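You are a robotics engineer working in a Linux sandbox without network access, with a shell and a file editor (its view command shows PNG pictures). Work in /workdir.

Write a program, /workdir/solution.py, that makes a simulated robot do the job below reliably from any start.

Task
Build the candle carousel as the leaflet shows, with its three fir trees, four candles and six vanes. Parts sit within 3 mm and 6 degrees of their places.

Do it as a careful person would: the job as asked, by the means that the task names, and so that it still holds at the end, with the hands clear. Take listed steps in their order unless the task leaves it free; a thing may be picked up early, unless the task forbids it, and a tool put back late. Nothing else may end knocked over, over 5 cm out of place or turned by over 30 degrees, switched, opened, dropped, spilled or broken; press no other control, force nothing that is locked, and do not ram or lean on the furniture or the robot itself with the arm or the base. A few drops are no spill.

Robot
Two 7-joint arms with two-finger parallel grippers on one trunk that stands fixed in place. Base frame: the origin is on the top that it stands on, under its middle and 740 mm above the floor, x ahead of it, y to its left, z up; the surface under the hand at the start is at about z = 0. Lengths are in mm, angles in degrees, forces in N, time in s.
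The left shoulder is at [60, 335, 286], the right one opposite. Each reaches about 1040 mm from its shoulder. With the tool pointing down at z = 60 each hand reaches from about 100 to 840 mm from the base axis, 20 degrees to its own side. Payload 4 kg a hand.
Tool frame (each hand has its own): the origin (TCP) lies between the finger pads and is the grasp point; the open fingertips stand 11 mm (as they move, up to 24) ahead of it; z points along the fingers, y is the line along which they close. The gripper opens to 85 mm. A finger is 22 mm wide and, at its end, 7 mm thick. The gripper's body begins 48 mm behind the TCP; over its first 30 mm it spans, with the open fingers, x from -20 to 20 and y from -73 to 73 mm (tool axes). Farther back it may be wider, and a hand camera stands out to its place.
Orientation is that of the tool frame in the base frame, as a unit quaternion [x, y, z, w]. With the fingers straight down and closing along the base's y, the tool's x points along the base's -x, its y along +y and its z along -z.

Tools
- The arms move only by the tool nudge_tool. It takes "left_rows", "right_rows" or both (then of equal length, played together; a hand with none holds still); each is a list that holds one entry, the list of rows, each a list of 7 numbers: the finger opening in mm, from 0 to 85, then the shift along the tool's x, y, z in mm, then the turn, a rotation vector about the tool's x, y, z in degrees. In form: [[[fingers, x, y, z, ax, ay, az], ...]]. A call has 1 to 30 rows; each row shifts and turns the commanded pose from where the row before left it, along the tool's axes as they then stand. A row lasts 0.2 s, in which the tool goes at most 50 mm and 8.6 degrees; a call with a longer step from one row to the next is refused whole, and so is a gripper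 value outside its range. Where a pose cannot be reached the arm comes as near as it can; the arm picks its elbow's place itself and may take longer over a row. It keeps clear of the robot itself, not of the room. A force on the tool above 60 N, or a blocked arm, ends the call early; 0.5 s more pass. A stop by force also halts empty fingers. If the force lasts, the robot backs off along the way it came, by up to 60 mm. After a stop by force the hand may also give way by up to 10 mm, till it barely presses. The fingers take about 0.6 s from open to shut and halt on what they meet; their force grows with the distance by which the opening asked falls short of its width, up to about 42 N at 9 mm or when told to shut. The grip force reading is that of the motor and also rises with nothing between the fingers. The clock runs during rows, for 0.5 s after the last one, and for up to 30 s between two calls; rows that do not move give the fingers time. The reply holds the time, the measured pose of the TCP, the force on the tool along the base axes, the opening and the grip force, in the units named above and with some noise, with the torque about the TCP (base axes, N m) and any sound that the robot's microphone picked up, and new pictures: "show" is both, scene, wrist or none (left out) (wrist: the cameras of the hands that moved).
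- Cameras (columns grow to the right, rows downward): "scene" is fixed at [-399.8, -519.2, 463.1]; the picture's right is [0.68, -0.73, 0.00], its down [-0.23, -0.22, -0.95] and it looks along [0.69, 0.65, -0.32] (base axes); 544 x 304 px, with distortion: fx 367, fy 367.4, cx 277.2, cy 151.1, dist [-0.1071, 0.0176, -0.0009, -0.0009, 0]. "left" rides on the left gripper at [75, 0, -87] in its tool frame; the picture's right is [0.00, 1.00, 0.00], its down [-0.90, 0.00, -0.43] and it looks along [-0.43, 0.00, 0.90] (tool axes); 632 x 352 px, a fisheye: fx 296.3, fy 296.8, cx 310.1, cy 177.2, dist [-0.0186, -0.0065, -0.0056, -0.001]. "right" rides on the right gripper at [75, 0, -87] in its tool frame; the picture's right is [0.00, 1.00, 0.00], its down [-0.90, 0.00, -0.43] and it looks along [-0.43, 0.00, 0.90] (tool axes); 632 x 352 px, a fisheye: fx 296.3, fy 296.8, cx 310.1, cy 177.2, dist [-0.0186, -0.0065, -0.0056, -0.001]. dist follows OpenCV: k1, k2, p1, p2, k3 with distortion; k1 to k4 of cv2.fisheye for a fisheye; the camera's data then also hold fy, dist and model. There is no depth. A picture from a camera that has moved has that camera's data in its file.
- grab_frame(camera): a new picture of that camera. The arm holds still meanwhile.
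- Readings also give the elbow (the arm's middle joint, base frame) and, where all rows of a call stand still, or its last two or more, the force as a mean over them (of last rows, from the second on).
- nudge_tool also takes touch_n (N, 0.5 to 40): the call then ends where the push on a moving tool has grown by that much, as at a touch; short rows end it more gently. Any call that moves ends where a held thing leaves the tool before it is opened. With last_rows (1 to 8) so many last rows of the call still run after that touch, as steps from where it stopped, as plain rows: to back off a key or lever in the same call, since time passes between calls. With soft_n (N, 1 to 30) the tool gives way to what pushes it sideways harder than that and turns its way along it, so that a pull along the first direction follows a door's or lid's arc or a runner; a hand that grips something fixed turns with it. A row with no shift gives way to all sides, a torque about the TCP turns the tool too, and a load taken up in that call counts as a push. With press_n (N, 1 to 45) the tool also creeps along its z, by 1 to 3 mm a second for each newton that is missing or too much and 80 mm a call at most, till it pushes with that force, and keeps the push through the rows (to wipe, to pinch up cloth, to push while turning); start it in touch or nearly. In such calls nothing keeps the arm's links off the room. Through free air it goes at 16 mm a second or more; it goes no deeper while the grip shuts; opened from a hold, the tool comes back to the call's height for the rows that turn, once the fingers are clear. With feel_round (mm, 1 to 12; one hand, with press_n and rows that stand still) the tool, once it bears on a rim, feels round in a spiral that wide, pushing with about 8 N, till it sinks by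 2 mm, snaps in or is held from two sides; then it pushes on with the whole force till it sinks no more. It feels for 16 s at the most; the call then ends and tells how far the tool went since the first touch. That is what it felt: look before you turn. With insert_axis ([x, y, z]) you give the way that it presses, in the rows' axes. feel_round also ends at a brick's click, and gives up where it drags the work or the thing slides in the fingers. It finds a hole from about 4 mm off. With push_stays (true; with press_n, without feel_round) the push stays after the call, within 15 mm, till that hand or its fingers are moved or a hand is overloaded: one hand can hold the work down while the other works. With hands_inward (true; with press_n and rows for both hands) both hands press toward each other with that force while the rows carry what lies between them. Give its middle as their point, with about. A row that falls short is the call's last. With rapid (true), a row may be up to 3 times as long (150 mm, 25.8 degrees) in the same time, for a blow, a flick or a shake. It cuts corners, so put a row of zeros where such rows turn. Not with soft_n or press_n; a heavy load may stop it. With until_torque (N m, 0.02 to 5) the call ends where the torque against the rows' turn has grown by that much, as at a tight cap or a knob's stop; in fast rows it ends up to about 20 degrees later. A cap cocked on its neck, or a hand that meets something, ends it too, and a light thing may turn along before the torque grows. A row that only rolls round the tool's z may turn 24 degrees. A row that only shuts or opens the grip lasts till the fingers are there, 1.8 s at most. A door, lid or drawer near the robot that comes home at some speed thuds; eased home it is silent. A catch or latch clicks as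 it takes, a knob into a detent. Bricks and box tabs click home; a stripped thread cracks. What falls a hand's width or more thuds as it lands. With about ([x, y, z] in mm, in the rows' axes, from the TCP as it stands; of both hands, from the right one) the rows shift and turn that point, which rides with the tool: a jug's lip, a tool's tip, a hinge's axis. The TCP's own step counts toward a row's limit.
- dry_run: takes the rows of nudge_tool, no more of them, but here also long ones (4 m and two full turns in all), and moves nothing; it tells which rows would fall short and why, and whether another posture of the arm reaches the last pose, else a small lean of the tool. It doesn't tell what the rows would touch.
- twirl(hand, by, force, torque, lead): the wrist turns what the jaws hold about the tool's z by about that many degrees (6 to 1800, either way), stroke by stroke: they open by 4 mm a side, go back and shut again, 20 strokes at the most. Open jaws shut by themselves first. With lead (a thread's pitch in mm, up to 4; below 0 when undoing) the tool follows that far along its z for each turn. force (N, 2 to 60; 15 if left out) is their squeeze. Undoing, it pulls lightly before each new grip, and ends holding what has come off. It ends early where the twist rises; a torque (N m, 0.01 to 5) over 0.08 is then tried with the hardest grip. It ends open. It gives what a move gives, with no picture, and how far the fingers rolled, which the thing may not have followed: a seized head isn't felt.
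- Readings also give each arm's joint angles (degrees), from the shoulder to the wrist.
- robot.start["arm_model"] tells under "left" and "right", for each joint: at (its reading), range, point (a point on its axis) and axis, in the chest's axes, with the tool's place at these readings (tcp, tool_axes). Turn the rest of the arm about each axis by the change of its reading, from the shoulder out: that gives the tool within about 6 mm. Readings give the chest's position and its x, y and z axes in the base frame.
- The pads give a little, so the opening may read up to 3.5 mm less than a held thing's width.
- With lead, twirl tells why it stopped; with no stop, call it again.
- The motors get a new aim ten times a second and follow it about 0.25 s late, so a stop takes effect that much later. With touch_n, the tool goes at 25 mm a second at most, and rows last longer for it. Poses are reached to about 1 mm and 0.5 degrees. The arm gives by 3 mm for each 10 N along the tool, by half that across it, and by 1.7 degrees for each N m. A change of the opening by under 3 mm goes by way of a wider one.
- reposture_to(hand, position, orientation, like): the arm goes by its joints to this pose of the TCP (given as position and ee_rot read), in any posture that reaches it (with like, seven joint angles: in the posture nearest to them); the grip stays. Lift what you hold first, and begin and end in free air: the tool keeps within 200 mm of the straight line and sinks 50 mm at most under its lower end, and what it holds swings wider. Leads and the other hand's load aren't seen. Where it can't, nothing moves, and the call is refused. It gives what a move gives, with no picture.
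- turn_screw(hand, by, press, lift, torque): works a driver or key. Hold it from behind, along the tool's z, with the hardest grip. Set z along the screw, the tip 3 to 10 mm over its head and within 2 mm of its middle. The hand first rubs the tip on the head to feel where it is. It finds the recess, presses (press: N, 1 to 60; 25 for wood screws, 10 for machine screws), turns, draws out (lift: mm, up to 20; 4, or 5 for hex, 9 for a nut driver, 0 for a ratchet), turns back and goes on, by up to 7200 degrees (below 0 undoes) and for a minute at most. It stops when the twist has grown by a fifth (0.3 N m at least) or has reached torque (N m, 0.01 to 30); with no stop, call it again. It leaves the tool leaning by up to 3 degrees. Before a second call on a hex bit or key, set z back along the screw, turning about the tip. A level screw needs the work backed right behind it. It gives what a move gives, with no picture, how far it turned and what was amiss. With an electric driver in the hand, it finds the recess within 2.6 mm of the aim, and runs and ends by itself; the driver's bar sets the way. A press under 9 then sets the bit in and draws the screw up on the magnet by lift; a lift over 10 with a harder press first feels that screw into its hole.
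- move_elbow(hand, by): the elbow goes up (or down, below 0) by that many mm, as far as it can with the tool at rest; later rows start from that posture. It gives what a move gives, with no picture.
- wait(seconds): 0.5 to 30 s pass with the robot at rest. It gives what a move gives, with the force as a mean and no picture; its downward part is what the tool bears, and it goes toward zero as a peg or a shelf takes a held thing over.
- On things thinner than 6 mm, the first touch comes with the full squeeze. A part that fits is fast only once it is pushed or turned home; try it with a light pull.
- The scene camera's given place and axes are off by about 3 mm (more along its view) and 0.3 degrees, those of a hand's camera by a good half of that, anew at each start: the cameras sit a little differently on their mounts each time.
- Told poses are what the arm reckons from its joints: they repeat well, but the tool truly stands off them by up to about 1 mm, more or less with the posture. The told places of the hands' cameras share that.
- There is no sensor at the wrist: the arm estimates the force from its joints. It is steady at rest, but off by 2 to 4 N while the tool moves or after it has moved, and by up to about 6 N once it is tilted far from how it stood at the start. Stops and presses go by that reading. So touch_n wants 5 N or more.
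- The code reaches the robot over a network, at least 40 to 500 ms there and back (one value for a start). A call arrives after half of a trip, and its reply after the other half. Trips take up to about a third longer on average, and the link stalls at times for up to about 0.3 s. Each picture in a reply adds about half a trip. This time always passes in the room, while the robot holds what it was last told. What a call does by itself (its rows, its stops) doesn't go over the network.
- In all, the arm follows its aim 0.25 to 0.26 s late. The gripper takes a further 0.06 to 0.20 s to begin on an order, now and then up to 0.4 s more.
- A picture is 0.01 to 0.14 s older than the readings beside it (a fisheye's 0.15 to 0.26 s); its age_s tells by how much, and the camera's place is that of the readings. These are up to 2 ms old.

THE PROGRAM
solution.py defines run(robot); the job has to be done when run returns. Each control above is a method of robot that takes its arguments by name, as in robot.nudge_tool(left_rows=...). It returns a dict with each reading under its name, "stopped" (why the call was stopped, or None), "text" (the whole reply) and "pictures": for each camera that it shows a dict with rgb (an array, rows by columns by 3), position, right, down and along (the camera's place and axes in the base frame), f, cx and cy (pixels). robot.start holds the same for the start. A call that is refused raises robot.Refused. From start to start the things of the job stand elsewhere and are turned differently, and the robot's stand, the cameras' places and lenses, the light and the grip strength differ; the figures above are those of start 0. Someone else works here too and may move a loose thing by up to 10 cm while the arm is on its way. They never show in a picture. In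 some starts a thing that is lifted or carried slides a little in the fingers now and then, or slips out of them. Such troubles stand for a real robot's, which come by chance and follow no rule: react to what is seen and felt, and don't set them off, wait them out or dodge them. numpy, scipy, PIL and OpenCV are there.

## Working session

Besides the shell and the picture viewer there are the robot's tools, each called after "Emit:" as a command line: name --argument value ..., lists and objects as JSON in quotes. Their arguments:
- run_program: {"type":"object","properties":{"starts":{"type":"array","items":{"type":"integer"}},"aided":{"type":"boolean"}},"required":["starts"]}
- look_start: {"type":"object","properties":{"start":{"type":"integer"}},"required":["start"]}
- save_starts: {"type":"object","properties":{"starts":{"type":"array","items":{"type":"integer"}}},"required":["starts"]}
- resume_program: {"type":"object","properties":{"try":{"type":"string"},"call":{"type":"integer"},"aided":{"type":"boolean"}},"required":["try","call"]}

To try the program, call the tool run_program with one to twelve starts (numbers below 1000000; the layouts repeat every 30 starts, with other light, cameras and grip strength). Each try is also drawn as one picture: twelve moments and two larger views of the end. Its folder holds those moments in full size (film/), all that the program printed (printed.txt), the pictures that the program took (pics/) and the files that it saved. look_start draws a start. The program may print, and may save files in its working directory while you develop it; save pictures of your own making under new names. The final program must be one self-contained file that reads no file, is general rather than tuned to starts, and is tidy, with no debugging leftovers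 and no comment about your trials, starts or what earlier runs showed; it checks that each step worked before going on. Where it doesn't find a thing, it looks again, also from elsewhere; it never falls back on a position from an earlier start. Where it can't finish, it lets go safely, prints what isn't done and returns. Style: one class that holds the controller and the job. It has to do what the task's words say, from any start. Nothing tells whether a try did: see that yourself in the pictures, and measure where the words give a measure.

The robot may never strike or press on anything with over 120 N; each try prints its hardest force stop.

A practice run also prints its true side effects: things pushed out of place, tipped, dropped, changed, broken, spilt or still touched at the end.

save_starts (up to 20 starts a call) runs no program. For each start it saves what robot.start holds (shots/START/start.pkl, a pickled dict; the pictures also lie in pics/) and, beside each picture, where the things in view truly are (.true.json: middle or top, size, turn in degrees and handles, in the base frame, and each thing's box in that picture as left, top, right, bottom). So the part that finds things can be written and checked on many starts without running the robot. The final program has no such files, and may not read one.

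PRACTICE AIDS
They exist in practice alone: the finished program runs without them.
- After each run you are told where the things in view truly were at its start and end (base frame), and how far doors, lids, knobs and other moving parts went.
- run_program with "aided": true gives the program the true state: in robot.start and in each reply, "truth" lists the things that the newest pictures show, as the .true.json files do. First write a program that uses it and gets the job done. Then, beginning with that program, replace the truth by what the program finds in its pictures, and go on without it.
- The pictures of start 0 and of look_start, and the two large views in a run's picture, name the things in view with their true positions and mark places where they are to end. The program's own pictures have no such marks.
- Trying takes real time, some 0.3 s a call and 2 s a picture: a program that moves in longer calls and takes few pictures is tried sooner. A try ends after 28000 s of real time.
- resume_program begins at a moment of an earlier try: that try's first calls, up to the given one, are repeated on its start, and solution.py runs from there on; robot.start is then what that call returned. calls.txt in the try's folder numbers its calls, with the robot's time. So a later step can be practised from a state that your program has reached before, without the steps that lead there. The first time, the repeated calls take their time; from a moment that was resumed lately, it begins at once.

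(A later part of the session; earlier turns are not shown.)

```bash
cd /workdir && cat src/h_steps.py src/g_arm.py src/c_vision.py src/f_room.py
```

```text
# ---------------------------------------------------------------- grips and steps
# A grip's pose is that of the tool in the part's frame. With some grips the part can be put in its place;
# the others only serve to pick it up and to pass it on.

TILTS = (0, 20, -20, 36, -36, 50, -50)


def grip(pose, width, cost, places, play=18, skew=np.eye(4)):
    """The skew is by how much the hand comes in askew; the part turns to suit the pads as they shut."""
    return Record(pose=pose, width=width, opening=min(width + play, 85), cost=cost, places=places, skew=skew)


def across(height, width, depth, tilts=TILTS, best=0, corner=0):
    """Grips that meet a round part's axis at this height, so far ahead of the TCP and toward the pads' lower corner.

    With a tilt below 0 the camera is on the low side.
    """
    return [grip(shift(z=height) @ DOWNWARD @ turn("y", tilt) @ shift(corner * np.sign(tilt), 0, -depth), width,
                 abs(tilt - best) / 12, abs(tilt) < 60) for tilt in tilts]


def sideways(*girths):
    """Grips from the side of a round part, for each (height, width); in the order of choice, wide and narrow."""
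    return [grip(shift(z=height) @ DOWNWARD @ turn("y", side * (90 + lean)) @ shift(z=-19), width,
                 7 + number + abs(lean) / 15 + (play < 18), False, play)
            for number, (height, width) in enumerate(girths)
            for side, lean, play in product((1, -1), (0, 20, -20, 40, -40), (18, 8))]


def endways(height, width, aside=0):
    """Grips that close along a round part's axis."""
    return by_flats(shift(0, -aside, height) @ turn("x", 90), width, (10, 10), play=10, tilts=(0,))


def by_edge(pose, width):
    """Grips on a flat piece whose edge points along the pose's x."""
    return [grip(pose @ turn("y", -90) @ turn("z", side), width, 1, False, 22) for side in (90, -90)]


def by_flats(pose, width, costs, places=False, play=14, skew=0, tilts=TILTS):
    """Grips down the pose's z on its two y faces, with the pads' lower corner. Each side for the camera has a cost."""
    return [grip(pose @ turn("z", side) @ DOWNWARD @ turn("y", tilt) @ shift(7 * np.sign(tilt), 0, -20.5), width,
                 cost + abs(tilt) / 12, places, play, pose @ turn("x", skew) @ inverse(pose))
            for side, cost in zip((180, 0), costs) for tilt in tilts]


def vane_grips():
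    grips = by_flats(shift(12, 0, 21.5), 12, (0, 2), places=True)
    for roll, skew in product((0, 90, 180, 270), (0, 25, -25)):
        bar = shift(21, 0, 21.5) @ turn("x", roll)
        grips += by_flats(bar, 12, (3, 3), roll == 0, 11, skew) if skew else by_flats(bar, 12, (0.5, 0.8)) * (roll != 0)
    for roll in (90, 270):
        tenon = turn("x", roll) @ turn("z", 90)
        grips += by_flats(tenon, 8, (3, 3), tilts=TILTS[:3]) + by_flats(shift(z=6) @ tenon, 8, (3, 3), tilts=TILTS[3:])
    for angle in (0, 45, -45, 90, -90):
        grips += by_edge(BLADE @ shift(84) @ turn("z", angle) @ shift(16), 3)
    return grips


def step(kind, parent, seats, depth, hover, lift, grips):
    """The seats are in the parent's frame, and so deep below their mouths. The part is aimed from hover above that."""
    grips = [grip for grip in grips if all(clearance(carry_balls(grip.pose, hand_balls(grip.opening)), solid) > 0.5
                                           for solid in kind.model.solids)]
    return Record(kind=kind, parent=parent, seats=seats, depth=depth, hover=hover, lift=lift, grips=grips,
                  spins=[0] if kind.symmetry == 360 else range(0, 360, 30))


def aiming_way(step, grip):
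    """The way from the seat, in the part's axes, to where the camera sees the mouth past the held part."""
    camera = Record(eye=carry(grip.pose, MOUNT[:3, 3]))
    mouth = spokes(8) * min(step.hover / 4, 11) + UP * step.depth
    for aside in range(0, 50, 8):
        way = UP * (step.depth + step.hover) - aside * unit(camera.eye * (1, 1, 0))
        if not hidden(camera, mouth - way, step.kind.model, np.eye(4), 1).any():
            break
    return way


STEPS = [
    step(TURNTABLE, BASE, [shift(z=32.5)], 191.5, 90, 110,
         across(28, 28, 14, (-36, -44, 40, 0), -36) + by_edge(shift(60, 0, 6), 12)),
    step(TREE, TURNTABLE, [hole @ shift(z=-8) for hole in TURNTABLE_HOLES], 8, 50, 90,
         across(38, 26, 16) + sideways((3, 19), (20, 32), (53, 18))),
    step(SOCKET, BASE, [hole @ shift(z=-12) for hole in BASE_HOLES], 12, 50, 70,
         across(25, 30, 16, corner=3) + across(6, 19, 19, (180, 150, -150))
         + sideways((6, 19), (25, 30)) + endways(15, 30)),
    step(CANDLE, SOCKET, [shift(z=8.5)], 21.5, 50, 80,
         across(56, 14, 14) + sideways((16, 14), (0, 14), (38, 14), (62, 14)) + endways(35, 70)),
    step(COLUMN, BASE, [shift(z=66.5)], 157.5, 60, 80,
         across(104, 32, 11) + across(55, 22, 14, (50, -50)) + sideways((55, 22), (4, 32), (106, 32))
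         + endways(4.5, 9, 14) + endways(105.5, 9, 14)),
    step(HUB, BASE, [shift(z=176.5)], 47.5, 90, 90,
         across(35, 22, 14) + by_edge(shift(40, 0, 11), 22)),
    step(VANE, HUB, [hole @ shift(z=-15.5) for hole in HUB_HOLES], 15.5, 25, 70, vane_grips()),
]


# ---------------------------------------------------------------- the arms

SIDES = {"left": 1, "right": -1}
OTHER_HAND = {"left": "right", "right": "left"}
UPPER_ARM, FOREARM, HAND_LENGTH = 420.8, 314.4, 309.5
JOINT_MIDDLES = np.array([0, 0, 0, 77, 0, 0, 0])
JOINT_SPANS = np.array([170, 122, 170, 67, 170, 114, 170])
JOINT_LEVERS = np.array([10, 10, 8, 9, 6, 6, 3.5])
PARKED = np.array([0, -15, 0, 70, 0, 62, 0])
FOLDED = np.array([0, -8, 0, 140, 0, 48, 0])


def shoulder(hand):
    return np.array([60, 330 * SIDES[hand], 286])


def posture(hand, tool, swing):
    """The joint angles that reach the pose with the third joint at this angle, or None."""
    side = SIDES[hand]
    wrist = tool[:3, 3] - HAND_LENGTH * tool[:3, 2] - shoulder(hand)
    cosine = (wrist @ wrist - UPPER_ARM ** 2 - FOREARM ** 2) / (2 * UPPER_ARM * FOREARM)
    if abs(cosine) > 1:
        return None
    bend = np.degrees(np.arccos(cosine))
    ahead, aside, along = carry(shift(z=UPPER_ARM) @ turn("z", side * swing) @ turn("y", bend), UP * FOREARM)
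    if length(wrist[:2]) < abs(aside) + 40:
        return None
    out = np.sqrt(wrist[0] ** 2 + wrist[1] ** 2 - aside ** 2)
    bearing, lean = heading(wrist) - heading((out, aside)), heading((wrist[2], out)) - heading((along, ahead))
    forearm = turn("z", bearing) @ turn("y", lean) @ turn("z", side * swing) @ turn("y", bend)
    rest = forearm[:3, :3].T @ tool[:3, :3]
    joints = np.array([-side * bearing, lean, swing, bend, side * heading(rest[:, 2]), between(rest[2], UP),
                       side * heading((rest[2, 0], -rest[2, 1]))])
    return joints if joint_room(joints) > 0 and joints[5] > 12 else None


def joint_room(joints):
    return (JOINT_SPANS - np.abs(joints - JOINT_MIDDLES)).min()


def links(hand, joints):
    """The elbow's place and the tool's pose at these joint angles."""
    side = SIDES[hand]
    elbow = shift(*shoulder(hand)) @ turn("z", -side * joints[0]) @ turn("y", joints[1]) @ shift(z=UPPER_ARM)
    wrist = elbow @ turn("z", side * joints[2]) @ turn("y", joints[3]) @ shift(z=FOREARM)
    return elbow[:3, 3], (wrist @ turn("z", side * joints[4]) @ turn("y", joints[5])
                          @ turn("z", side * joints[6] + 180) @ shift(z=HAND_LENGTH))


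def arm_balls(hand, joints):
    """Balls that cover the arm from above the shoulder to the wrist."""
    elbow, tool = links(hand, joints)
    upper, fore = np.linspace(shoulder(hand), elbow, 11)[5:], np.linspace(elbow, carry(tool, -HAND_LENGTH * UP), 8)
    return np.vstack([as_balls(upper, 60), as_balls(fore[1:], 58), as_balls([elbow], 76)])


@lru_cache(None)
def parked_balls(hand):
    """Balls that cover the parked arm and the room that the other arm keeps from its shoulder."""
    return np.vstack([arm_balls(hand, PARKED), as_balls([shoulder(hand)], 85)])


@lru_cache(None)
def hand_balls(gap):
    """Balls that cover the gripper, its camera and the last link, in the tool frame."""
    tip, (inner, outer, crank) = finger(gap)
    half = gap / 2
    pad = [(x, half + 4, tip - 4, 4) for x in (-7, 0, 7)]
    pad += [(x, half + 6, tip - back, 6) for x in (-5, 5) for back in (11, 19, 27, 35)]
    levers = [(x, y, z, 8) for y, z in np.linspace(inner, (13, -77), 5)[:3] for x in (-12, 0, 12)]
    levers += [(x, y, z, 9) for y, z in [(inner + outer) / 2, *np.linspace(outer, crank, 3)] for x in (-5, 5)]
    side = np.array(pad + levers + [(0, 20, -68, 20), (56, 24, -154, 28)])
    middle = [(0, 0, -68, 20), (0, 0, -105, 38), (-42, 0, -92, 18), (-42, 0, -112, 18), (82, 0, -99, 22),
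              (55, 0, -120, 12), *((0, 0, -back, 45) for back in range(150, 271, 30))]
    return np.vstack([side, side * (1, -1, 1, 1), middle])


def swept(balls, way, step=15):
    """The balls at places along a straight way, closer together at its beginning."""
    shares = np.linspace(0, 1, int(length(way) / step) + 2) ** 1.5
    return np.vstack([balls + (*way * share, 0) for share in shares])


def lowest(balls):
    return (balls[:, 2] - balls[:, 3]).min()


def gap_between(first, second):
    return (cdist(first[:, :3], second[:, :3]) - first[:, 3:] - second[:, 3]).min()


def stages(start, stop, stride):
    """The joint angles from one stop to the next, so close that no joint moves the hand by more than the stride."""
    count = int(np.abs((stop.joints - start.joints) * JOINT_LEVERS).max() / stride) + 2
    return np.linspace(start.joints, stop.joints, count)


def shortest_way(stops, is_free):
    """The free legs that lead from the first stop to the last, by way of others where need be; or None."""
    places = [stop.tool[:3, 3] for stop in stops]
    costs, free = cdist(places, places) + 60, set()
    while True:
        _, onward = dijkstra(costs, directed=False, indices=len(stops) - 1, return_predecessors=True)
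        way = [0]
        while onward[way[-1]] >= 0:
            way.append(onward[way[-1]])
        legs = list(zip(way, way[1:]))
        if free.issuperset(legs):
            return [(stops[a], stops[b]) for a, b in legs] or None
        a, b = min(set(legs) - free, key=costs.__getitem__)
        if is_free(stops[a], stops[b]):
            free.add((a, b))
        else:
            costs[a, b] = costs[b, a] = np.inf


# ---------------------------------------------------------------- pictures


def lens(view, angle):
    square = angle * angle
    return 1 + square * (view.dist[0] + square * (view.dist[1] + square * (view.dist[2] + square * view.dist[3])))


def project(view, points):
    local = (points - view.eye) @ view.axes
    aside = np.maximum(np.hypot(local[..., 0], local[..., 1]), 1e-9)
    angle = np.arctan2(aside, local[..., 2])
    return view.centre + view.focal * local[..., :2] * (angle * lens(view, np.minimum(angle, 1.25)) / aside)[..., None]


def sample(image, pixels, smooth=True):
    pixels = np.asarray(pixels, np.float32)
    count = pixels.size // 2
    rows = np.resize(pixels, (count // 256 + 1, 256, 2))
    values = cv2.remap(image, rows, None, cv2.INTER_LINEAR if smooth else cv2.INTER_NEAREST)
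    return values.reshape(-1, *image.shape[2:])[:count].reshape(pixels.shape[:-1] + image.shape[2:])


def hidden(view, points, model, pose, margin):
    """Which points the model, grown by the margin, hides from the camera."""
    back = inverse(pose)
    eye = carry(back, view.eye)
    rays = carry(back, points) - eye
    covered = np.zeros(len(points), bool)
    near = length(np.cross(unit(rays), model.middle - eye)) < model.radius + margin
    if near.any():
        for solid in model.solids:
            rate = rays[near] @ solid.normals.T + 1e-12
            reach = (solid.offsets + margin - solid.normals @ eye) / rate
            covered[near] |= np.where(rate < 0, reach, 0).max(1) < np.minimum(np.where(rate > 0, reach, 1).min(1), 1)
    return covered


def in_sight(view, points, others):
    """Which points lie in the usable part of the view, with none of the other models in front."""
    shown = sample(view.usable, project(view, points), False) > 0
    for model, pose in others:
        shown[shown] = ~hidden(view, points[shown], model, pose, -0.15)
    return shown


def visible_edges(view, model, pose, others):
    """The numbers of the model's edge points that the view shows, and which of them lie on a rim or outline."""
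    edges = model.edges
    toward = carry(inverse(pose), view.eye) - edges[:, :3]
    first, second = (toward * edges[:, 6:9]).sum(1) > 0, (toward * edges[:, 9:]).sum(1) > 0
    sharp = model.is_hole | ((edges[:, 6:9] * edges[:, 9:]).sum(1) < 0.5)
    chosen = np.flatnonzero((first != second) | (first & sharp))
    chosen = chosen[in_sight(view, carry(pose, edges[chosen, :3]), [(model, pose), *others])]
    return chosen, (model.is_hole | (first != second))[chosen]


def find_edges(view, points, directions, reach):
    """Looks across each edge, up to reach pixels to either side: the normals, offsets and contrasts found."""
    pixels = project(view, points)
    along = unit(project(view, points + 0.1 * directions) - pixels)
    across = along[:, ::-1] * (1, -1)
    steps = np.arange(-2 * reach - 3, 2 * reach + 4) / 2
    line = pixels[:, None] + steps[:, None] * across[:, None]
    colours = sum(sample(view.image, line + k * along[:, None]) for k in (-1, 0, 1)) / 3
    slope = length(ndimage.gaussian_filter1d(colours, 1.3, axis=1, order=1, mode="nearest"))
    left, middle, right = slope[:, 2:-4], slope[:, 3:-3], slope[:, 4:-2]
    merit = np.where((middle >= left) & (middle > right), middle, 0) * np.exp(-(steps[3:-3] / reach) ** 2)
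    best = np.arange(len(points)), merit.argmax(1)
    between_steps = (right - left)[best] / np.maximum(2 * (2 * middle - left - right)[best], 1e-6)
    brightness = colours[:, 3:-3].mean(2)[best]
    contrast = np.where(merit[best] > 0, middle[best], 0) / (0.6 + 0.022 * brightness)
    return across, steps[3:-3][best[1]] + np.clip(between_steps, -1, 1) / 2, contrast


def fit(views, model, pose, slack, others=(), axes=np.eye(3), reaches=(6, 4, 2, 2)):
    """Moves the model until its edges lie on those of the views.

    The slack tells how far it may well be off: three shifts along the given axes and three turns about them.
    Returns the pose and the share of its rims and outline that the views bear out.
    """
    slack = np.maximum(slack, 1e-3) * np.array([1, 1, 1, np.pi / 180, np.pi / 180, np.pi / 180])
    moved, support = np.zeros(6), 0.0
    for reach in reaches:
        middle = carry(pose, model.middle)
        found = []
        for view in views:
            chosen, outline = visible_edges(view, model, pose, others)
            if len(chosen) < 8:
                continue
            points = carry(pose, model.edges[chosen, :3])
            across, offsets, contrast = find_edges(view, points, model.edges[chosen, 3:6] @ pose[:3, :3].T, reach)
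            pulls = ((project(view, points[:, None] + 0.1 * np.eye(3)) - project(view, points)[:, None])
                     * across[:, None]).sum(2) * 10
            rates = np.hstack([pulls @ axes, np.cross(points - middle, pulls) @ axes])
            found.append((rates, offsets, contrast, outline))
        if not found:
            return pose, 0.0
        rates, offsets, contrast, outline = map(np.concatenate, zip(*found))
        trust = np.clip(contrast / 3, 0, 1) ** 2 * np.where(outline, 1.0, 0.5)
        step = np.zeros(6)
        for scale in (reach, reach / 2, reach / 4, reach / 4):
            weights = 2 * trust / (1 + ((offsets - rates @ step) / scale) ** 2) ** 2
            step = np.linalg.solve((rates.T * weights) @ rates + np.diag(slack ** -2),
                                   (rates.T * weights) @ offsets - moved / slack ** 2)
        moved += step
        spin = Rotation.from_rotvec(axes @ step[3:]).as_matrix()
        pose = frame(spin, middle + axes @ step[:3] - spin @ middle) @ pose
        agrees = (np.abs(offsets - rates @ step) < 0.9) & (contrast > 1)
        support = agrees[outline].sum() / max(outline.sum(), 12)
    return pose, support


def best_fit(fits):
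    return max(fits, key=lambda result: result[1])


# ---------------------------------------------------------------- the room

WORKPLACE = 1085
ROBOT_FEET = [block((-130, 75), (-52, 52), (0, 115)), block((-300, 20), (-25, 25), (0, 800)),
              *(prism(spokes(16)[:, :2] * radius, low, high, shift(60, y))
                for y in (-330, 330) for radius, low, high in ((50, 0, 240), (78, 225, 345)))]


def surroundings(back, side):
    """The table, the walls at its corner, the window's sill and frame, and the next workplace's kit and leaflet."""
    far = 2000
    return [block(*extent, spacing=far) for extent in (
        ((-far, far), (-far, far), (-far, 0)),
        ((back, far), (-far, far), (0, far)), ((-far, far), (side, far), (0, far)),
        ((-far, back - 300), (side - 95, far), (200, 260)), ((-far, back - 340), (side - 42, far), (250, far)),
        ((back - 620, back - 185), (-far, side - WORKPLACE), (0, 140)),
        ((back - 150, far), (-far, side - WORKPLACE - 160), (0, 270)))]


def warmer_beyond(views, places, direction):
    """From 0 to 1 for each place: how clearly the grey table gives way to something warmer there. Unseen is nan."""
    probes = places[..., None, :] + np.array([-12, -8, -4, 4, 8, 12])[:, None] * direction
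    total, weights = 0, 0
    for view in views:
        pixels = project(view, probes)
        warmth = sample(view.warmth, pixels)
        weight = sample(view.usable, pixels, False).min(-1) / length(places - view.eye) ** 4
        total = total + weight * np.tanh((warmth[..., 3:].mean(-1) - warmth[..., :3].mean(-1)) / 0.07)
        weights = weights + weight
    return total / np.where(weights > 0, weights, np.nan)


def find_wall(views, axis, across, along):
    """Where the foot of the wall runs that bounds this axis; None if the views show no such wall."""
    offsets = np.arange(*across, 3.0)
    places = offsets[:, None, None] * np.eye(3)[axis] + np.arange(*along, 10.0)[:, None] * np.eye(3)[1 - axis]
    steps = warmer_beyond(views, places, np.eye(3)[axis])
    merits = np.nansum(steps, 1) / (np.isfinite(steps).sum(1) + 10)
    return offsets[merits.argmax()] - 4 if merits.max() > 0.45 else None


def find_leaflet(views, back, side):
    """A list with the leaflet that stands at the back wall; empty if the views show none."""
    xs, ys = np.arange(back - 320, back - 100, 3.0), np.arange(side - WORKPLACE, side, 6.0)
    places = xs[:, None, None] * np.eye(3)[0] + ys[:, None] * np.eye(3)[1]
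    merits = ndimage.uniform_filter1d(np.nan_to_num(warmer_beyond(views, places, np.eye(3)[0])), 70, mode="constant")
    row, column = np.unravel_index(merits.argmax(), merits.shape)
    pose, merit = fit(views, LEAFLET.model, shift(xs[row], ys[column]), (3, 15, 0, 0, 0, 1), reaches=(10, 8, 6, 4))
    return [new_thing(LEAFLET, pose, merit)] if merits.max() > 0.5 else []
```

```bash
cd /workdir && cat src/e_find.py src/b_parts.py; cat t40.py t41.py t42.py
```

```text
# ---------------------------------------------------------------- finding things

LEVEL, LEANING = (6, 6, 0.7, 0, 0, 10), (6, 6, 6, 10, 10, 10)
LEAST_MERIT, FAIR_MERIT = 0.2, 0.35


def silhouette(view, model, pose):
    mask = np.zeros(view.usable.shape, np.uint8)
    if between(unit(carry(pose, model.middle) - view.eye), view.axes[:, 2]) > 75:
        return mask
    return fill(view, mask, [carry(pose, solid.corners) for solid in model.solids])


def new_thing(kind, pose, merit, seat=None):
    return Record(kind=kind, pose=pose, merit=merit, seat=seat, failures=[])


def floor_of(thing):
    """The height of what the thing rests on."""
    return max(carry(thing.pose, thing.kind.model.cloud)[:, 2].min(), 0)


def stands_in(thing, rack):
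    foot = carry(inverse(rack.pose), thing.pose[:3, 3])
    return clearance(as_balls([foot], 0), rack.kind.model.solids[0]) < -3


def solids_of(things):
    return [(thing.kind.model, thing.pose) for thing in things]


def unexplained(view, things):
    """The usable pixels, less those that show one of the things."""
    free = view.usable > 0
    for thing in things:
        outline = cv2.dilate(silhouette(view, thing.kind.model, thing.pose), np.ones((5, 5), np.uint8))
        free &= (outline == 0) | (view.colours != thing.kind.colour)
    return free


def likeness(views, frees, kind, pose):
    """From 0 to 1: how well the patches of the kind's colour match its outline at this pose."""
    counts = np.array([0, 30, 0, 10.0])
    for view, free in zip(views, frees):
        outline = silhouette(view, kind.model, pose)
        inside = outline > 0
        around = cv2.dilate(outline, np.ones((11, 11), np.uint8)) > cv2.dilate(outline, np.ones((5, 5), np.uint8))
        coloured = free & (view.colours == kind.colour)
        counts += [np.count_nonzero(inside & coloured),
                   0.8 * np.count_nonzero(inside & free) + 0.2 * np.count_nonzero(view.usable[inside]),
                   np.count_nonzero(around & coloured), np.count_nonzero(around & free)]
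    hits, area, spills, ring = counts
    return hits / area * (1 - spills / ring) ** 2


def colours_shown(views, kind, pose, others):
    """The colours at those of the kind's inner points that are in sight at this pose."""
    points = carry(pose, kind.model.inner)
    return np.concatenate([sample(view.colours, project(view, points), False)[in_sight(view, points, others)]
                           for view in views])


def spin(pose, angle):
    return pose @ turn("z", angle)


def is_upright(pose):
    return pose[2, 2] > 0.98


def hole_turn(views, kind, pose, others, riders):
    """Turns a disc about its axis to where the pictures show the rims of its holes, and the parts that ride in them."""
    rims = kind.model.edges[kind.model.is_hole]
    angles = np.arange(-kind.symmetry / 2, kind.symmetry / 2, 120 / length(rims[:, :2]).max())
    merits = -np.abs(angles) / 5
    points = np.vstack([carry(spin(pose, angle), rims[:, :3]) for angle in angles])
    directions = np.vstack([rims[:, 3:6] @ spin(pose, angle)[:3, :3].T for angle in angles])
    for view in views:
        _, offsets, contrast = find_edges(view, points, directions, 3)
        evidence = np.minimum(contrast, 4) * np.exp(-offsets ** 2 / 4) - 1
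        merits += (evidence * in_sight(view, points, others)).reshape(len(angles), -1).sum(1)
    for rider, (number, angle) in product(riders, enumerate(angles)):
        shown = colours_shown(views, rider.kind, spin(pose, angle) @ rider.seat.pose, [])
        merits[number] += np.where(shown == rider.kind.colour, 0.5, -0.5).sum()
    return spin(pose, angles[merits.argmax()])


def settle(views, kind, pose, others, slack, reach, riders=()):
    """Fits a thing that rests somewhere near this pose; returns the pose and the support of its edges."""
    reaches, starts = (reach, reach, 4, 2, 2), [pose]
    if is_upright(pose) and kind.symmetry < 180:
        pose, support = fit(views, kind.model, pose, (*slack[:5], 0), others, reaches=reaches)
        if not (kind.symmetry and slack[5]):
            return pose, support
        reaches, starts = (3, 2), [hole_turn(views, kind, pose, others, riders)]
    elif kind is CANDLE:
        starts.append(pose @ shift(*2 * kind.model.middle) @ turn("x", 180))
    return best_fit(fit(views, kind.model, start, slack, others, reaches=reaches) for start in starts)


def settle_loose(views, kind, pose, things):
    """Fits a thing that rests among these others; returns the pose and its merit."""
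    pose, support = settle(views, kind, pose, solids_of(things), LEVEL, 12)
    return pose, support * likeness(views, [unexplained(view, things) for view in views], kind, pose)


def settle_seated(views, kind, pose, others, turns=True, riders=()):
    """Fits a part of the carousel, with or without its turn about its axis; returns the pose and its merit."""
    pose, support = settle(views, kind, pose, others, (2, 2, 1, 0, 0, 3 * turns), 8, riders)
    matches = colours_shown(views, kind, pose, others) == kind.colour
    return pose, (support + (matches.sum() + 0.5) / (len(matches) + 1)) ** 2 / 4


def with_lean(views, kind, pose, others):
    """The pose, leaning if the pictures bear that out far better."""
    _, upright = fit(views, kind.model, pose, (2, 2, 2, 2, 2, 3), others)
    starts = [spin(pose, angle) @ turn("x", 20) @ turn("z", -angle) for angle in range(0, 360, 60)]
    leaning, support = best_fit(fit(views, kind.model, start, LEANING, others, reaches=(8, 6, 4, 2, 2))
                                for start in starts)
    return leaning if support > upright + 0.22 else pose


def first_guesses(views, frees, kind, rest, places, count):
    """The places and turns at which most of the kind's inner points fall on its colour, and few around it."""
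    model = kind.model
    rest = shift(*-carry(rest, model.middle)[:2]) @ rest
    signs = [cv2.GaussianBlur(np.where(free, view.colours == kind.colour, 0.25).astype(np.float32), (0, 0), 1.5)
             for view, free in zip(views, frees)]
    middles = [project(view, places + carry(rest, model.middle)) for view in views]
    seen = np.array([sample(view.usable, pixels, False) for view, pixels in zip(views, middles)])
    weights = seen / np.array([length(places - view.eye) ** 2 for view in views])
    weights /= weights.sum(0) + 1e-12
    likely = sum(weight * sample(cv2.dilate(sign, np.ones((7, 7), np.uint8)), pixels)
                 for weight, sign, pixels in zip(weights, signs, middles)) > 0.5
    places, weights = places[likely], weights[:, likely]
    is_round = abs(rest[2, 2]) > 0.98 and kind.symmetry < 180
    poses = [turn("z", angle) @ rest for angle in ([0] if is_round else range(0, 360, 10))]
    outward = spokes(12) @ rest[:3, :3]
    probes = np.vstack([model.inner, model.cloud[(model.cloud @ outward.T).argmax(0)] + 9 * outward])
    worth = np.repeat([1 / len(model.inner), -0.6 / len(outward)], [len(model.inner), len(outward)])
    merits = np.zeros((len(places), len(poses)))
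    for (view, sign, weight), (number, pose) in product(zip(views, signs, weights), enumerate(poses)):
        counts = weight > 0
        pixels = project(view, places[counts, None] + carry(pose, probes))
        merits[counts, number] += weight[counts] * (sample(sign, pixels) @ worth)
    guesses = []
    while len(guesses) < count and merits.size and merits.max() > 0.3:
        place, number = np.unravel_index(merits.argmax(), merits.shape)
        guesses.append(shift(*places[place]) @ poses[number])
        alike = np.abs(wrap((np.arange(len(poses)) - number) * 10)) < 90
        merits[np.ix_(length(places - places[place]) < 0.5 * model.radius, alike)] = 0
    return guesses


def buried(model, pose, things):
    """Whether the model would lie inside one of the things for the most part."""
    for thing in things:
        points = carry(inverse(thing.pose) @ pose, model.inner)
        if any((points @ solid.normals.T < solid.offsets).all(1).mean() > 0.45 for solid in thing.kind.model.solids):
            return True
    return False


def search(views, kind, rests, places, known, count, slack=LEVEL):
    """Finds up to so many things of a kind, apart from the known ones, that rest in these ways on these places."""
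    frees = [unexplained(view, known) for view in views]
    guesses = [pose for rest in rests for pose in first_guesses(views, frees, kind, rest, places, 4 * count + 12)
               if not buried(kind.model, pose, known) and likeness(views, frees, kind, pose) > 0.25]
    fits = [settle(views, kind, pose, solids_of(known), slack, reach)
            for pose in guesses for reach in ((6, 12, 20) if kind.count == 1 else (6,))]
    candidates = [(pose, support) for pose, support in fits if carry(pose, kind.model.cloud)[:, 2].min() > -5]
    found = []
    while candidates and len(found) < count:
        merits = [support * likeness(views, frees, kind, pose) for pose, support in candidates]
        if max(merits) < LEAST_MERIT:
            break
        found.append(new_thing(kind, candidates.pop(np.argmax(merits))[0], max(merits)))
        frees = [free & unexplained(view, found[-1:]) for view, free in zip(views, frees)]
    return found


def on_top(places, things):
    """Those of the places on the table that a wide thing covers, raised to its top."""
    tops = [places[:0]]
    for thing in things:
        body = thing.kind.model.solids[0]
        raised = places + UP * carry(thing.pose, body.corners)[:, 2].max()
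        covered = (carry(inverse(thing.pose), raised - UP) @ body.normals.T < body.offsets).all(1)
        if np.ptp(body.corners[:, 1]) > 40:
            tops.append(raised[covered])
    return np.vstack(tops)


def search_fallen(views, kind, places, known):
    """The best thing of a kind that lies level on the table or on another thing, and the best that leans."""
    places, rests = np.vstack([places, on_top(places, known)]), kind.usual + kind.fallen
    level, leaning = (search(views, kind, rests, places, known, 1, slack) for slack in (LEVEL, LEANING))
    for thing in leaning:
        thing.merit *= 0.88 - min(between(thing.pose[2, :3], rest[2, :3]) for rest in rests) / 150
    return level + leaning


# ---------------------------------------------------------------- the kit
# A part's origin is the middle of the end that goes in first; its z points up when it is in place.

TABLE, GREEN, RED, BRASS, PALE, DARK, OTHER = range(7)
BLADE = shift(z=21.5) @ turn("x", 35.5)
BLADE_EDGE = [(38, 6.6), (93, 20), (98, 17), (104, 5)]
BASE_HOLES = [shift(*spoke * 92 + UP * 28) for spoke in spokes(4, 45)]
TURNTABLE_HOLES = [shift(*spoke * 43 + UP * 12) for spoke in spokes(3)]
HUB_HOLES = [turn("z", angle) @ shift(28, 0, 22) for angle in range(0, 360, 60)]
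VANE_STANDS = [turn("z", angle) @ shift(24, y, 30) for angle in (-90, 90) for y in (-68, 0, 68)]

SHAPES = {
    "base": shape(turned((115, 3), (115, 28), sides=64) + turned((16, 28), (16, 32.5))
                  + turned((2.8, 32.5), (2.8, 221.5), (1.2, 224), sides=16),
                  [round_hole(hole, 10.5) for hole in BASE_HOLES]),
    "turntable": shape(turned((62, 0), (62, 12), sides=64) + turned((14, 12), (14, 34)),
                       [round_hole(hole, 10.5) for hole in TURNTABLE_HOLES] + [round_hole(shift(z=34), 3.2)]),
    "tree": shape(turned((9.7, 0), (9.7, 16), (16, 16), (16, 24), (11.5, 32), (13, 32), (13, 40), (8.8, 51),
                         (8.8, 60), (1, 69))),
    "socket": shape(turned((9.7, 0), (9.7, 20), (15, 20), (15, 30)), [round_hole(shift(z=30), 8.7)]),
    "candle": shape(turned((6.9, 0), (6.9, 65), (6.3, 67.1), (4.4, 68.8), (0.8, 70), sides=24)),
    "column": shape(turned((15.8, 0), (15.8, 9), (9.4, 9), (9.4, 30), (10.8, 50), (10.8, 60), (9.4, 80), (9.4, 101),
                           (15.8, 101), (15.8, 110)), [round_hole(shift(z=110), 5.3)]),
    "hub": shape(turned((38.8, 0), (38.8, 22), sides=64) + turned((11, 22), (11, 40), (9, 42)),
                 [square_hole(hole, 8.3) for hole in HUB_HOLES] + [round_hole(shift(z=42), 3.3)]),
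    "vane": shape([block((-4, 4), (-4, 4), (0, 15.5)), block((-6, 38), (-6, 6), (15.5, 27.5)),
                   prism([(x, -y) for x, y in BLADE_EDGE] + BLADE_EDGE[::-1], -1.5, 1.5, BLADE)]),
    "candle rack": shape([block((-98, 98), (-22, 22), (0, 26), spacing=5)]),
    "vane rack": shape([block((-88, 88), (-38, 38), (0, 30), spacing=5)],
                       [square_hole(hole, 9) for hole in VANE_STANDS]),
    "leaflet": shape([prism([(0, 0), (182, 0), (148, 265)], -210, 210, turn("x", 90), spacing=12)]),
}


def kind(name, count, colour, symmetry, usual, fallen=()):
    """The ways to rest, as delivered and after a fall, are given as (roll, pitch, height of the lowest point)."""
    model = SHAPES[name]

    def resting(roll, pitch, height):
        pose = turn("y", pitch) @ turn("x", roll)
        return shift(z=height - carry(pose, model.cloud)[:, 2].min()) @ pose

    return Record(name=name, model=model, count=count, colour=colour, symmetry=symmetry,
                  usual=[resting(*way) for way in usual], fallen=[resting(*way) for way in fallen])


STANDING = (0, 0, 0)
LEAFLET = kind("leaflet", 1, OTHER, 360, [STANDING])
BASE = kind("base", 1, DARK, 90, [(0, 0, 3)])
VANE_RACK = kind("vane rack", 1, DARK, 180, [STANDING])
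CANDLE_RACK = kind("candle rack", 1, PALE, 180, [STANDING])
TURNTABLE = kind("turntable", 1, PALE, 120, [STANDING], [(0, 18, 0), (0, 155, 0), (0, 180, 0)])
HUB = kind("hub", 1, DARK, 60, [STANDING], [(0, 25, 0), (0, 90, 0), (0, 146, 0)])
COLUMN = kind("column", 1, RED, 0, [STANDING], [(0, 90, 0)])
CANDLE = kind("candle", 4, RED, 0, [(0, 0, 8)], [STANDING, (0, 90, 0), (0, 65, 0)])
TREE = kind("tree", 3, GREEN, 0, [STANDING], [(0, 101, 0)])
SOCKET = kind("socket", 4, BRASS, 0, [STANDING], [(0, 75, 0), (0, 180, 0)])
VANE = kind("vane", 6, PALE, 360, [(-82, -5.1, 0), (0, 3, 15)],
            [(162.3, 0, 0), (124.2, 0, 0), (-48, 7.4, 0), (-40.4, 9.7, 0), (0, -90, 0)])
KINDS = [BASE, VANE_RACK, CANDLE_RACK, TURNTABLE, HUB, COLUMN, CANDLE, TREE, SOCKET, VANE]


from vw import *
v=get('015:99'.replace('015','016'),620);c=world(v)
q=np.array([63.5,37.3,-30.1,106.5,37.5,26.9,47.4]);h='right'
T=v.tool;th=min([t for t in c.things if t.kind is VANE],key=lambda t:apart(t.pose,T))
c.held[h]=Record(thing=th,pose=v.held[h][1]);c.aim={h:T};c.reading={'right_joint angles':q,'left_joint angles':PARKED,'right_finger_gap':13,'left_finger_gap':22}
st=Record(tool=T,joints=q)
def room(a,b):
    r=c.clearances(np.vstack([c.body(h,j) for j in stages(a,b,12)]));return [(i,round(r[i])) for i in np.flatnonzero(r<25).tolist()]
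print(room(st,st))
for e in c.exits(h,st): print(e.tool[:3,3],e.joints,room(st,e))
g=Record(tool=links(h,PARKED)[1],joints=PARKED)
for m in(35,12): print(c.route(h,g,m))
for e in c.exits(h,st): print(e.tool[:3,3],room(e,g))
from vw import *
import os,re
for d in sorted(glob.glob('runs/01[2-6]*')):
    run=os.path.basename(d).replace('_start',':');recs.cache_clear();cs=[]
    for l in open(d+'/log.txt'):
        m=re.match(r'  c(\d+) look',l)
        if m: c=int(m[1])
        m=re.match(r' grip (.*) merit (\S+) .* d \[(.*?)\] \[(.*?)\]',l)
        if m and c<1100 and (np.linalg.norm(np.array(m[3].split(),float))>4.5 or np.linalg.norm(np.array(m[4].split(),float))>8): cs.append(c)
    for c in cs:
        v=get(run,c);n,hp=v.held[v.hand];M=KD[n].model
        def refit(slide, slack=(3, 0.7, 3, 1, 5, 1), reaches=(14, 10, 6, 4, 2, 2)):
            return fit([v],M,v.tool@shift(z=15)@slide@shift(z=-15)@inverse(hp),slack,axes=v.tool[:3,:3],reaches=reaches)
        p,s=refit(np.eye(4),(0.7,0.5,0.7,0.5,1,1),(3,2,2))
        q,t=best_fit(refit(shift(z=o)@turn('y',a)) for o,a in (product((0,7),range(-36,37,12)) if s<.55 else [(0,0)]))
        N=lambda p:visible_edges(v,M,p,())[1].sum()
        g=carry(hp,UP*18)
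        nxt=[k for k in recs(run) if k>c and recs(run)[k]['hand']==v.hand][:2];H=[recs(run)[k]['held'][v.hand] for k in nxt]
        back=round(turned_by(H[1][1],hp)) if len(H)>1 and H[1] else None
        print(run,c,n,'prior %.2f %d/%d'%(s,s*N(p),N(p)),'slid %.2f %d/%d'%(t,t*N(q),N(q)),'turn',round(turned_by(p,q)),'pad point',(carry(inverse(v.tool)@q,g)-UP*18).round(),'next',back)
import re,sys,glob,numpy as np
np.set_printoptions(suppress=True,precision=1)
A=lambda s:np.array(s.split(),float)
from collections import Counter
C={}
for f in sorted(glob.glob('runs/01[2-9]*/log.txt')):
    B=[]
    for l in open(f):
        m=re.match(r'PUT (\w+) (\w+) \[(.*?)\] \[(.*?)\]',l)
        if m: B=[];yaw=np.radians(A(m[4])[0]);z0=A(m[3])[2]-1.5
        m=re.match(r"  c(\d+) .*'touch_n': 7} \[(.*?)\] err \[(.*?)\] F \[(.*?)\]",l)
        if m: B.append((A(m[2]),A(m[3]),A(m[4])))
        m=re.match(r' LOWERED vane height (\S+) calls (\d+) off \[(.*?)\]',l)
        if m:
            C.setdefault(f[5:8],Counter())[len(B)]+=1
            if len(B)>8 and len(sys.argv)>1 and sys.argv[1] in f:
                R=np.array([[-np.cos(yaw),-np.sin(yaw)],[np.sin(yaw),-np.cos(yaw)]]);print(f,l.strip())
                for g,e,F in B: print('  aim',R@(g-B[0][0])[:2],'real',R@(g+e-B[0][0])[:2],'h %.1f'%(e[2]+8.5),F)
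for k in C: print(k,sorted(C[k].items()))
```

```bash
cd /workdir && cp -r src /tmp/src_016 && cat shim.py && cat vw.py && cat mock.py && cat mockall.sh && cat st.py
```

```text
# ======== development shim
import warnings; warnings.filterwarnings("ignore", "Gimbal")
import pickle, time, builtins, traceback
np.set_printoptions(suppress=True, linewidth=200, precision=1)
DROPS = {}
_log = open('log.txt', 'w')
def log(*a): builtins.print(*a, file=_log, flush=True)
def print(*a): log('!!', *a)
def P(T): return '%s %s' % (T[:3, 3], Rotation.from_matrix(T[:3, :3]).as_euler('ZYX', degrees=True))
_sl = settle_loose
def settle_loose(v, k, p, t):
    r = _sl(v, k, p, t)
    if k is VANE_RACK: log(' rack %.2f' % r[1], (r[0] - p)[:3, 3])
    return r
class Logged(Carousel):
    calls = 0; depth = 0
    def __init__(s, robot):
        s.shots = open('views.pkl', 'wb'); s.t0 = time.time(); s.rng = np.random.default_rng(int(robot.start['pictures']['left']['rgb'].sum())); super().__init__(robot); log('offsets', s.offsets)
    def command(s, hand, goal, control, **a):
        s.calls += 1
        try: return super().command(hand, goal, control, **a)
        except s.robot.Refused as x: log('!! refused', x, s.joints(hand), np.array(a.get('like', 0)), s.joints(OTHER_HAND[hand])); raise
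        finally:
            r = s.reading
            if 'show' not in a: log('  c%d %.0fs' % (s.calls, r['clock']), hand[0], 'rep' if 'like' in a else 'gl', {k: v for k, v in a.items() if k.endswith('_n')} or '', goal[:3, 3], 'err', (s.tool(hand) - goal)[:3, 3], 'F', np.array(r[hand + '_force']), 'gap', s.gap(hand), (r['stopped'] or '')[:14] + (r['stopped'] or '')[30:62], ('!!arm %.0f' % m) if (m := s.clearances(arm_balls(hand, s.joints(hand))).min()) < 15 else '')
    def look(s, hand):
        v = super().look(hand); v.call = s.calls
        d = {k: x for k, x in vars(v).items() if k not in ('image', 'colours', 'warmth', 'usable')}
        d.update(hand=hand, png=cv2.imencode('.png', np.dstack([v.image.astype(np.uint8), v.usable]))[1], things=[(t.kind.name, t.pose, t.seat is not None) for t in s.things], truth=s.reading.get('truth'), walls=(s.back, s.side), gap=s.gap(hand), held={h: x and (x.thing.kind.name, x.pose) for h, x in s.held.items()})
        pickle.dump(d, s.shots); s.shots.flush(); log('  c%d look' % s.calls, hand[0]); return v
    def locate(s, t, views, *a, **k):
        p = t.pose
        try: return super().locate(t, views, *a, **k)
        finally: log(' locate', t.kind.name, 'merit %.2f' % t.merit, P(t.pose), 'd', (t.pose - p)[:3, 3], twist(p, t.pose))
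    def measure_grip(s, h, *a, **k):
        H = s.held[h]; p = inverse(H.pose)
        try: return super().measure_grip(h, *a, **k)
        finally: q = inverse(H.pose); log(' grip', H.thing.kind.name, 'merit %.2f' % H.thing.merit, 'at', q[:3, 3], 'd', (q - p)[:3, 3], p[:3, :3] @ twist(p, q))
    def survey(s):
        super().survey(); log('walls', s.back, s.side)
        for t in s.things: log(' found', t.kind.name, '%.2f' % t.merit, P(t.pose))
    def choose_pick(s, step, t):
        t0 = time.process_time(); r = super().choose_pick(step, t)
        if not r: return log('!! nopick', t.kind.name, P(t.pose))
        g, st = r; log('PICK', t.kind.name, t.pose[:3, 3], st.hand, 'grip', [x is g for x in step.grips].index(True), P(st.tool), 'cost %.1f' % st.cost, 'cpu %.1f' % (time.process_time() - t0)); return r
    def put_in(s, step, st): log('PUT', step.kind.name, st.hand, P(st.tool), 'cost %.1f' % st.cost); return super().put_in(step, st)
    def route(s, h, g, **k):
        r = super().route(h, g, **k)
        if r is None:
            B = np.vstack([s.body(h, q) for q in np.linspace(s.joints(h), g.joints, 30)]); c = s.clearances(B); o = s.body(OTHER_HAND[h], s.joints(OTHER_HAND[h]))
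            log(' noroute', h, s.joints(h), g.joints, [(i, round(c[i])) for i in np.flatnonzero(c < 20).tolist()], 'arm %.0f goal %.0f' % (gap_between(B, o), gap_between(s.body(h, g.joints), o)))
        return r
    def follow(s, h, poses, **o):
        if DROPS and s.held[h] and len(poses) > 3 and not o and s.rng.random() < DROPS.get(s.held[h].thing.kind.name, 0):
            n = s.held[h].thing.kind.name; DROPS[n] *= .3; super().follow(h, poses[:s.rng.integers(1, len(poses))]); log('DROP', n, P(s.held[h].thing.pose)); s.fingers(h, s.held[h].width + 10); s.fingers(h, 0)
        return super().follow(h, poses, **o)
    def swing(s, h, a, b):
        if DROPS and s.held[h] and not s.held[OTHER_HAND[h]] and s.rng.random() < DROPS.get(s.held[h].thing.kind.name, 0) * .2:
            n = s.held[h].thing.kind.name; DROPS[n] *= .3; super().swing(h, a, Record(joints=a.joints + s.rng.uniform(.2, .9) * (b.joints - a.joints))); log('DROP carried', n, P(s.held[h].thing.pose)); s.fingers(h, s.held[h].width + 10); s.fingers(h, 0)
        try: return super().swing(h, a, b)
        finally:
            e = length(links(h, s.joints(h))[0] - links(h, b.joints)[0])
            if e > 60 or np.abs(s.joints(h) - b.joints).max() > 45: log('  drift %.0f' % e, s.joints(h), b.joints)
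    def shove(s, t): t0 = time.process_time(); r = super().shove(t); log('!! SHOVE', t.kind.name, P(t.pose), r, 'cpu %.0f' % (time.process_time() - t0)); return r
    def draw_out(s, *a): log('DRAW'); return super().draw_out(*a)
    def lay_down(s, *a): log('LAYDOWN'); return super().lay_down(*a)
    def seek(s):
        t = s.lost[0]; log('SEEK', t.kind.name, P(t.pose)); t0 = time.process_time(); super().seek(); t = s.things[-1]; log('SEEK got %.2f' % t.merit, P(t.pose), 'seated' * bool(t.seat), 'cpu %.0f' % (time.process_time() - t0))
    def inspect(s):
        log('INSPECT'); super().inspect(); T = [t for t in s.things if t.seat]; D = [t.pose[2, 3] - (t.seat.parent.pose @ t.seat.pose)[2, 3] for t in T]
        log('!! inspected: least %.2f %s, highest %.1f %s' % (*min((t.merit, t.kind.name) for t in T), max(D), T[np.argmax(D)].kind.name), 'vanes', np.array([t.pose[2, 3] for t in s.all_of(VANE)]))
    def set_down(s, *a, **k): log('SETDOWN'); return super().set_down(*a, **k)
    def meeting(s, *a):
        t0 = time.process_time(); r = super().meeting(*a); log('MEET', a[0], r and [P(x.tool) for x in r], 'cpu %.1f' % (time.process_time() - t0)); return r
    def lower_into(s, h, *a):
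        c = s.calls; n = s.held[h].thing.kind.name; super().lower_into(h, *a); r = s.tool(h)[2, 3] - a[0][2, 3]; log(' LOWERED', n, 'height', r and round(r, 1), 'calls', s.calls - c, 'off', (s.tool(h) - a[0])[:3, 3] @ np.array([np.cross(a[0][:3, 1], UP), a[0][:3, 1]]).T); return r
def run(robot):
    c = Logged(robot)
    try: c.build()
    except BaseException: log('!!', traceback.format_exc()); raise
    finally: log('END %.0f s sim, %.0f s real, %d calls' % (c.reading['clock'], time.time() - c.t0, c.calls))
import pickle,glob,sys
for _f in sorted(glob.glob('/workdir/src/[a-z]_*.py')): exec(open(_f).read())
from mont import mont
np.set_printoptions(suppress=True,linewidth=200,precision=2)
KD={k.name:k for k in KINDS+[LEAFLET]}
PAL=np.array([(170,170,170),(0,200,0),(0,0,255),(0,255,255),(90,160,230),(40,50,100),(255,120,0)],np.uint8)
def P(T): return '%s %s' % (T[:3, 3].round(1), Rotation.from_matrix(T[:3, :3]).as_euler('ZYX', degrees=True).round(1))
@lru_cache(None)
def recs(run):
    f=open(glob.glob('/workdir/runs/%s/views.pkl'%run.replace(':','_start'))[0],'rb');R={}
    while True:
        try: d=pickle.load(f);R[d['call']]=d
        except Exception: return R
def get(run,c):
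    v=Record(**recs(run)[c]);im=cv2.imdecode(v.png,-1);v.image=im[...,:3].astype(np.float32);v.usable=im[...,3].copy();v.colours,v.warmth=colours(v.image,v.usable)
    v.things=[Record(kind=KD[n],pose=p,seat=s) for n,p,s in v.things];return v
def pic(v,items=None,lab=False,z=1,box=None,g=.6):
    im=(PAL[v.colours]*np.where(v.usable>0,1,.4)[...,None]).astype(np.uint8) if lab else (255*(v.image[...,::-1]/255)**g).astype(np.uint8)
    if items is None: items=solids_of(v.things)
    x0,y0,x1,y1=box or (0,0,im.shape[1],im.shape[0]);im=cv2.resize(im[y0:y1,x0:x1],None,fx=z,fy=z,interpolation=cv2.INTER_CUBIC)
    for m,T in items:
        c,o=visible_edges(v,m,T,[i for i in items if i[1] is not T])
        for q in project(v,carry(T,m.edges[c[o],:3])): cv2.circle(im,tuple(int(round(a*8)) for a in((q-(x0,y0)+.5)*z-.5)),6 if z>1.5 else 2,(0,255,0),-1,cv2.LINE_AA,3)
    cv2.putText(im,str(v.call),(3,14),0,.5,(255,255,255));return im
if __name__=='__main__':
    ims=[];mode='';
    for a in sys.argv[1:]:
        if ':' in a: run=a
        elif a[0]=='-': mode=a
        else: ims.append(pic(get(run,int(a)),[] if 'r' in mode or 'l' in mode else None,'l' in mode,*((2,(158,110,474,286)) if 'z' in mode else ())))
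    mont(ims,'/workdir/v/a.png',min(3,len(ims)))
def world(v):
    c=Carousel.__new__(Carousel);c.set_walls(*v.walls);c.things=v.things;c.held=dict.fromkeys(SIDES);return c
import sys,os,glob
src=open('/workdir/solution.py').read(); os.makedirs('/tmp/mock%s'%sys.argv[1],exist_ok=True); os.chdir('/tmp/mock%s'%sys.argv[1]); exec(src)
class Fake:
    class Refused(Exception): pass
    def __init__(s,n): s.start=pickle.load(open(f'/workdir/shots/{n}/start.pkl','rb')); s.r=dict(s.start); s.T={h:frame(Rotation.from_quat(s.r[h+'_ee_rot']).as_matrix(),s.r[h+'_position']) for h in SIDES}
    def put(s,h,T,q):
        s.T[h]=T; s.r=dict(s.r); s.r[h+'_position']=T[:3,3]; s.r[h+'_ee_rot']=Rotation.from_matrix(T[:3,:3]).as_quat()
        if q is not None: s.r[h+'_joint angles']=q
        return s.r
    def reposture_to(s,hand,position,orientation,like):
        s.r['clock']+=1+abs(np.subtract(like,s.r[hand+'_joint angles'])).max()/20
        return s.put(hand,frame(Rotation.from_quat(orientation).as_matrix(),position),like)
    def nudge_tool(s,**a):
        h='left' if 'left_rows' in a else 'right';T=s.T[h]
        for r in a[h+'_rows'][0]: T=T@frame(Rotation.from_rotvec(r[4:],degrees=True).as_matrix(),r[1:4]); s.r['clock']+=.2
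        s.r['clock']+=.7; s.r[h+'_finger_gap']=r[0] or s.width[h]
        return s.put(h,T,posture(h,T,s.r[h+'_joint angles'][2]) if s.r[h+'_joint angles'][1]>-40 else None)
class Mock(Logged):
    pass
    def look(s,h):
        assert s.calls<1500
        return Record(tool=s.tool(h))
    def locate(s,*a,**k): return True
    def check(s,*a): pass
    def inspect(s): s.inspected=True
    def swing(s,h,a,b): super().swing(h,a,b); s.reading=s.robot.put(h,s.robot.T[h],b.joints)
    def measure_grip(s,*a,**k): return 0
    def take(s,h,t,g,*a): s.robot.width[h]=g.width; return super().take(h,t,g,*a)
    def lower_into(s,h,goal,*a): s.glide(h,goal,4)
import re
n=sys.argv[1]
for f in sorted(glob.glob('/workdir/runs/0[01]*/log.txt'))[::-1]:
    t=open(f).read()
    if int(re.search(r'start(\d+)',f)[1])%30==int(n) and 'walls' in t and t.count(' found ')>=20: break
else: sys.exit('none for '+n)
A=lambda s:np.array(s.split(),float)
B,W=map(float,re.search(r'walls (\S+) (\S+)',t).groups())
F=[(m,frame(Rotation.from_euler('ZYX',A(e),degrees=True).as_matrix(),A(p))) for m,p,e in re.findall(r'\n found (\D+) \S+ \[(.*?)\] \[(.*?)\]',t)]
def find_wall(v,axis,across,along): return B if axis==0 else (W if W<across[1] else None)
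def find_leaflet(v,b,s): return [new_thing(LEAFLET,F[0][1],1)]
def search(v,k,*a): return [new_thing(k,p,1) for m,p in F if m==k.name][:k.count]
def settle_loose(v,k,p,t): return p,1
def fit(v,m,pose,*a,**k): return pose,1
r=Fake(n); r.width={}; c=Mock(r)
try: c.build()
except Exception: log('!!',traceback.format_exc())
log('END %.0f s sim, %.0f s real, %d calls' % (c.reading['clock'], time.time() - c.t0, c.calls))
export OMP_NUM_THREADS=1 OPENBLAS_NUM_THREADS=1; cd /workdir; L=${*:-$(seq 0 29)}
echo $L | xargs -n1 -P2 python3 mock.py
for n in $L; do echo "== $n: put $(grep -c ^PUT /tmp/mock$n/log.txt) setdown $(grep -c ^SETD /tmp/mock$n/log.txt) meet $(grep -c ^MEET /tmp/mock$n/log.txt) $(tail -1 /tmp/mock$n/log.txt)"; grep '^!!' /tmp/mock$n/log.txt | grep -v 'is built' | uniq -c | head -8; done
import re,sys,glob,numpy as np
def A(s): return np.array(s.split(),float)
for d in sorted(sum([glob.glob('runs/%s*/log.txt'%a.replace(':','_start')) for a in sys.argv[1:] if a[0]!='-'],[])):
    print('==',d.split('/')[1]);c=0;last='';n=0;hops=[];ref=0;seen={};meet=0;sd=0
    for l in open(d):
        m=re.match(r'  c(\d+)',l)
        if m: c=m.group(1)
        if 'held thing left the tool;' in l or re.match(r'!! Setback: the \w+ left the|!! nopick',l): continue
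        l=re.sub(r'(?<=\S) +',' ',l)
        if re.search('passed its|blocked|!!arm',l): print(l.rstrip()[:170])
        m=re.match(r' (grip|locate) (.*) merit (\S+) .* d \[(.*?)\] \[(.*?)\]',l)
        if m and (np.linalg.norm(A(m[4]))>(3.5 if m[1]=='grip' else 6) or np.linalg.norm(A(m[5])*(1,1,m[2]=='vane' or m[1]!='grip'))>5 or float(m[3])<.45): print(' ',c,m[1],m[2],m[3],A(m[4]),A(m[5]))
        m=re.match(r' LOWERED (\S+) height (\S+) calls (\d+)',l)
        if m:
            n+=1
            if abs(float(m[2].replace('None','0')))>2.5 or int(m[3])>7: hops.append('%s@%s:%s/%s'%(m[1],c,m[2],m[3]))
        m=re.match(r' found (\D+) (\S+)',l)
        if m and float(m[2])<.35 and m[1]!='leaflet': print(l.rstrip())
        if l.startswith('!! refused it found'): ref+=1
        elif l.startswith('SEEK') and ' got ' not in l: pass
        elif l.startswith('!!') and seen.setdefault(l,[]).append(1) is None and len(seen[l])>3: pass
        elif l.startswith('!!') or l.startswith('SEEK') or l.startswith('LAY') or l.startswith('DROP'): print(' ',c,l.rstrip()[:170])
        meet+=l.startswith('MEET');sd+=l.startswith('SETD')
        if l.startswith('END'): print(' ',l.strip(),'| in',n,'meet',meet,'setd',sd,'ref',ref,*hops)
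```

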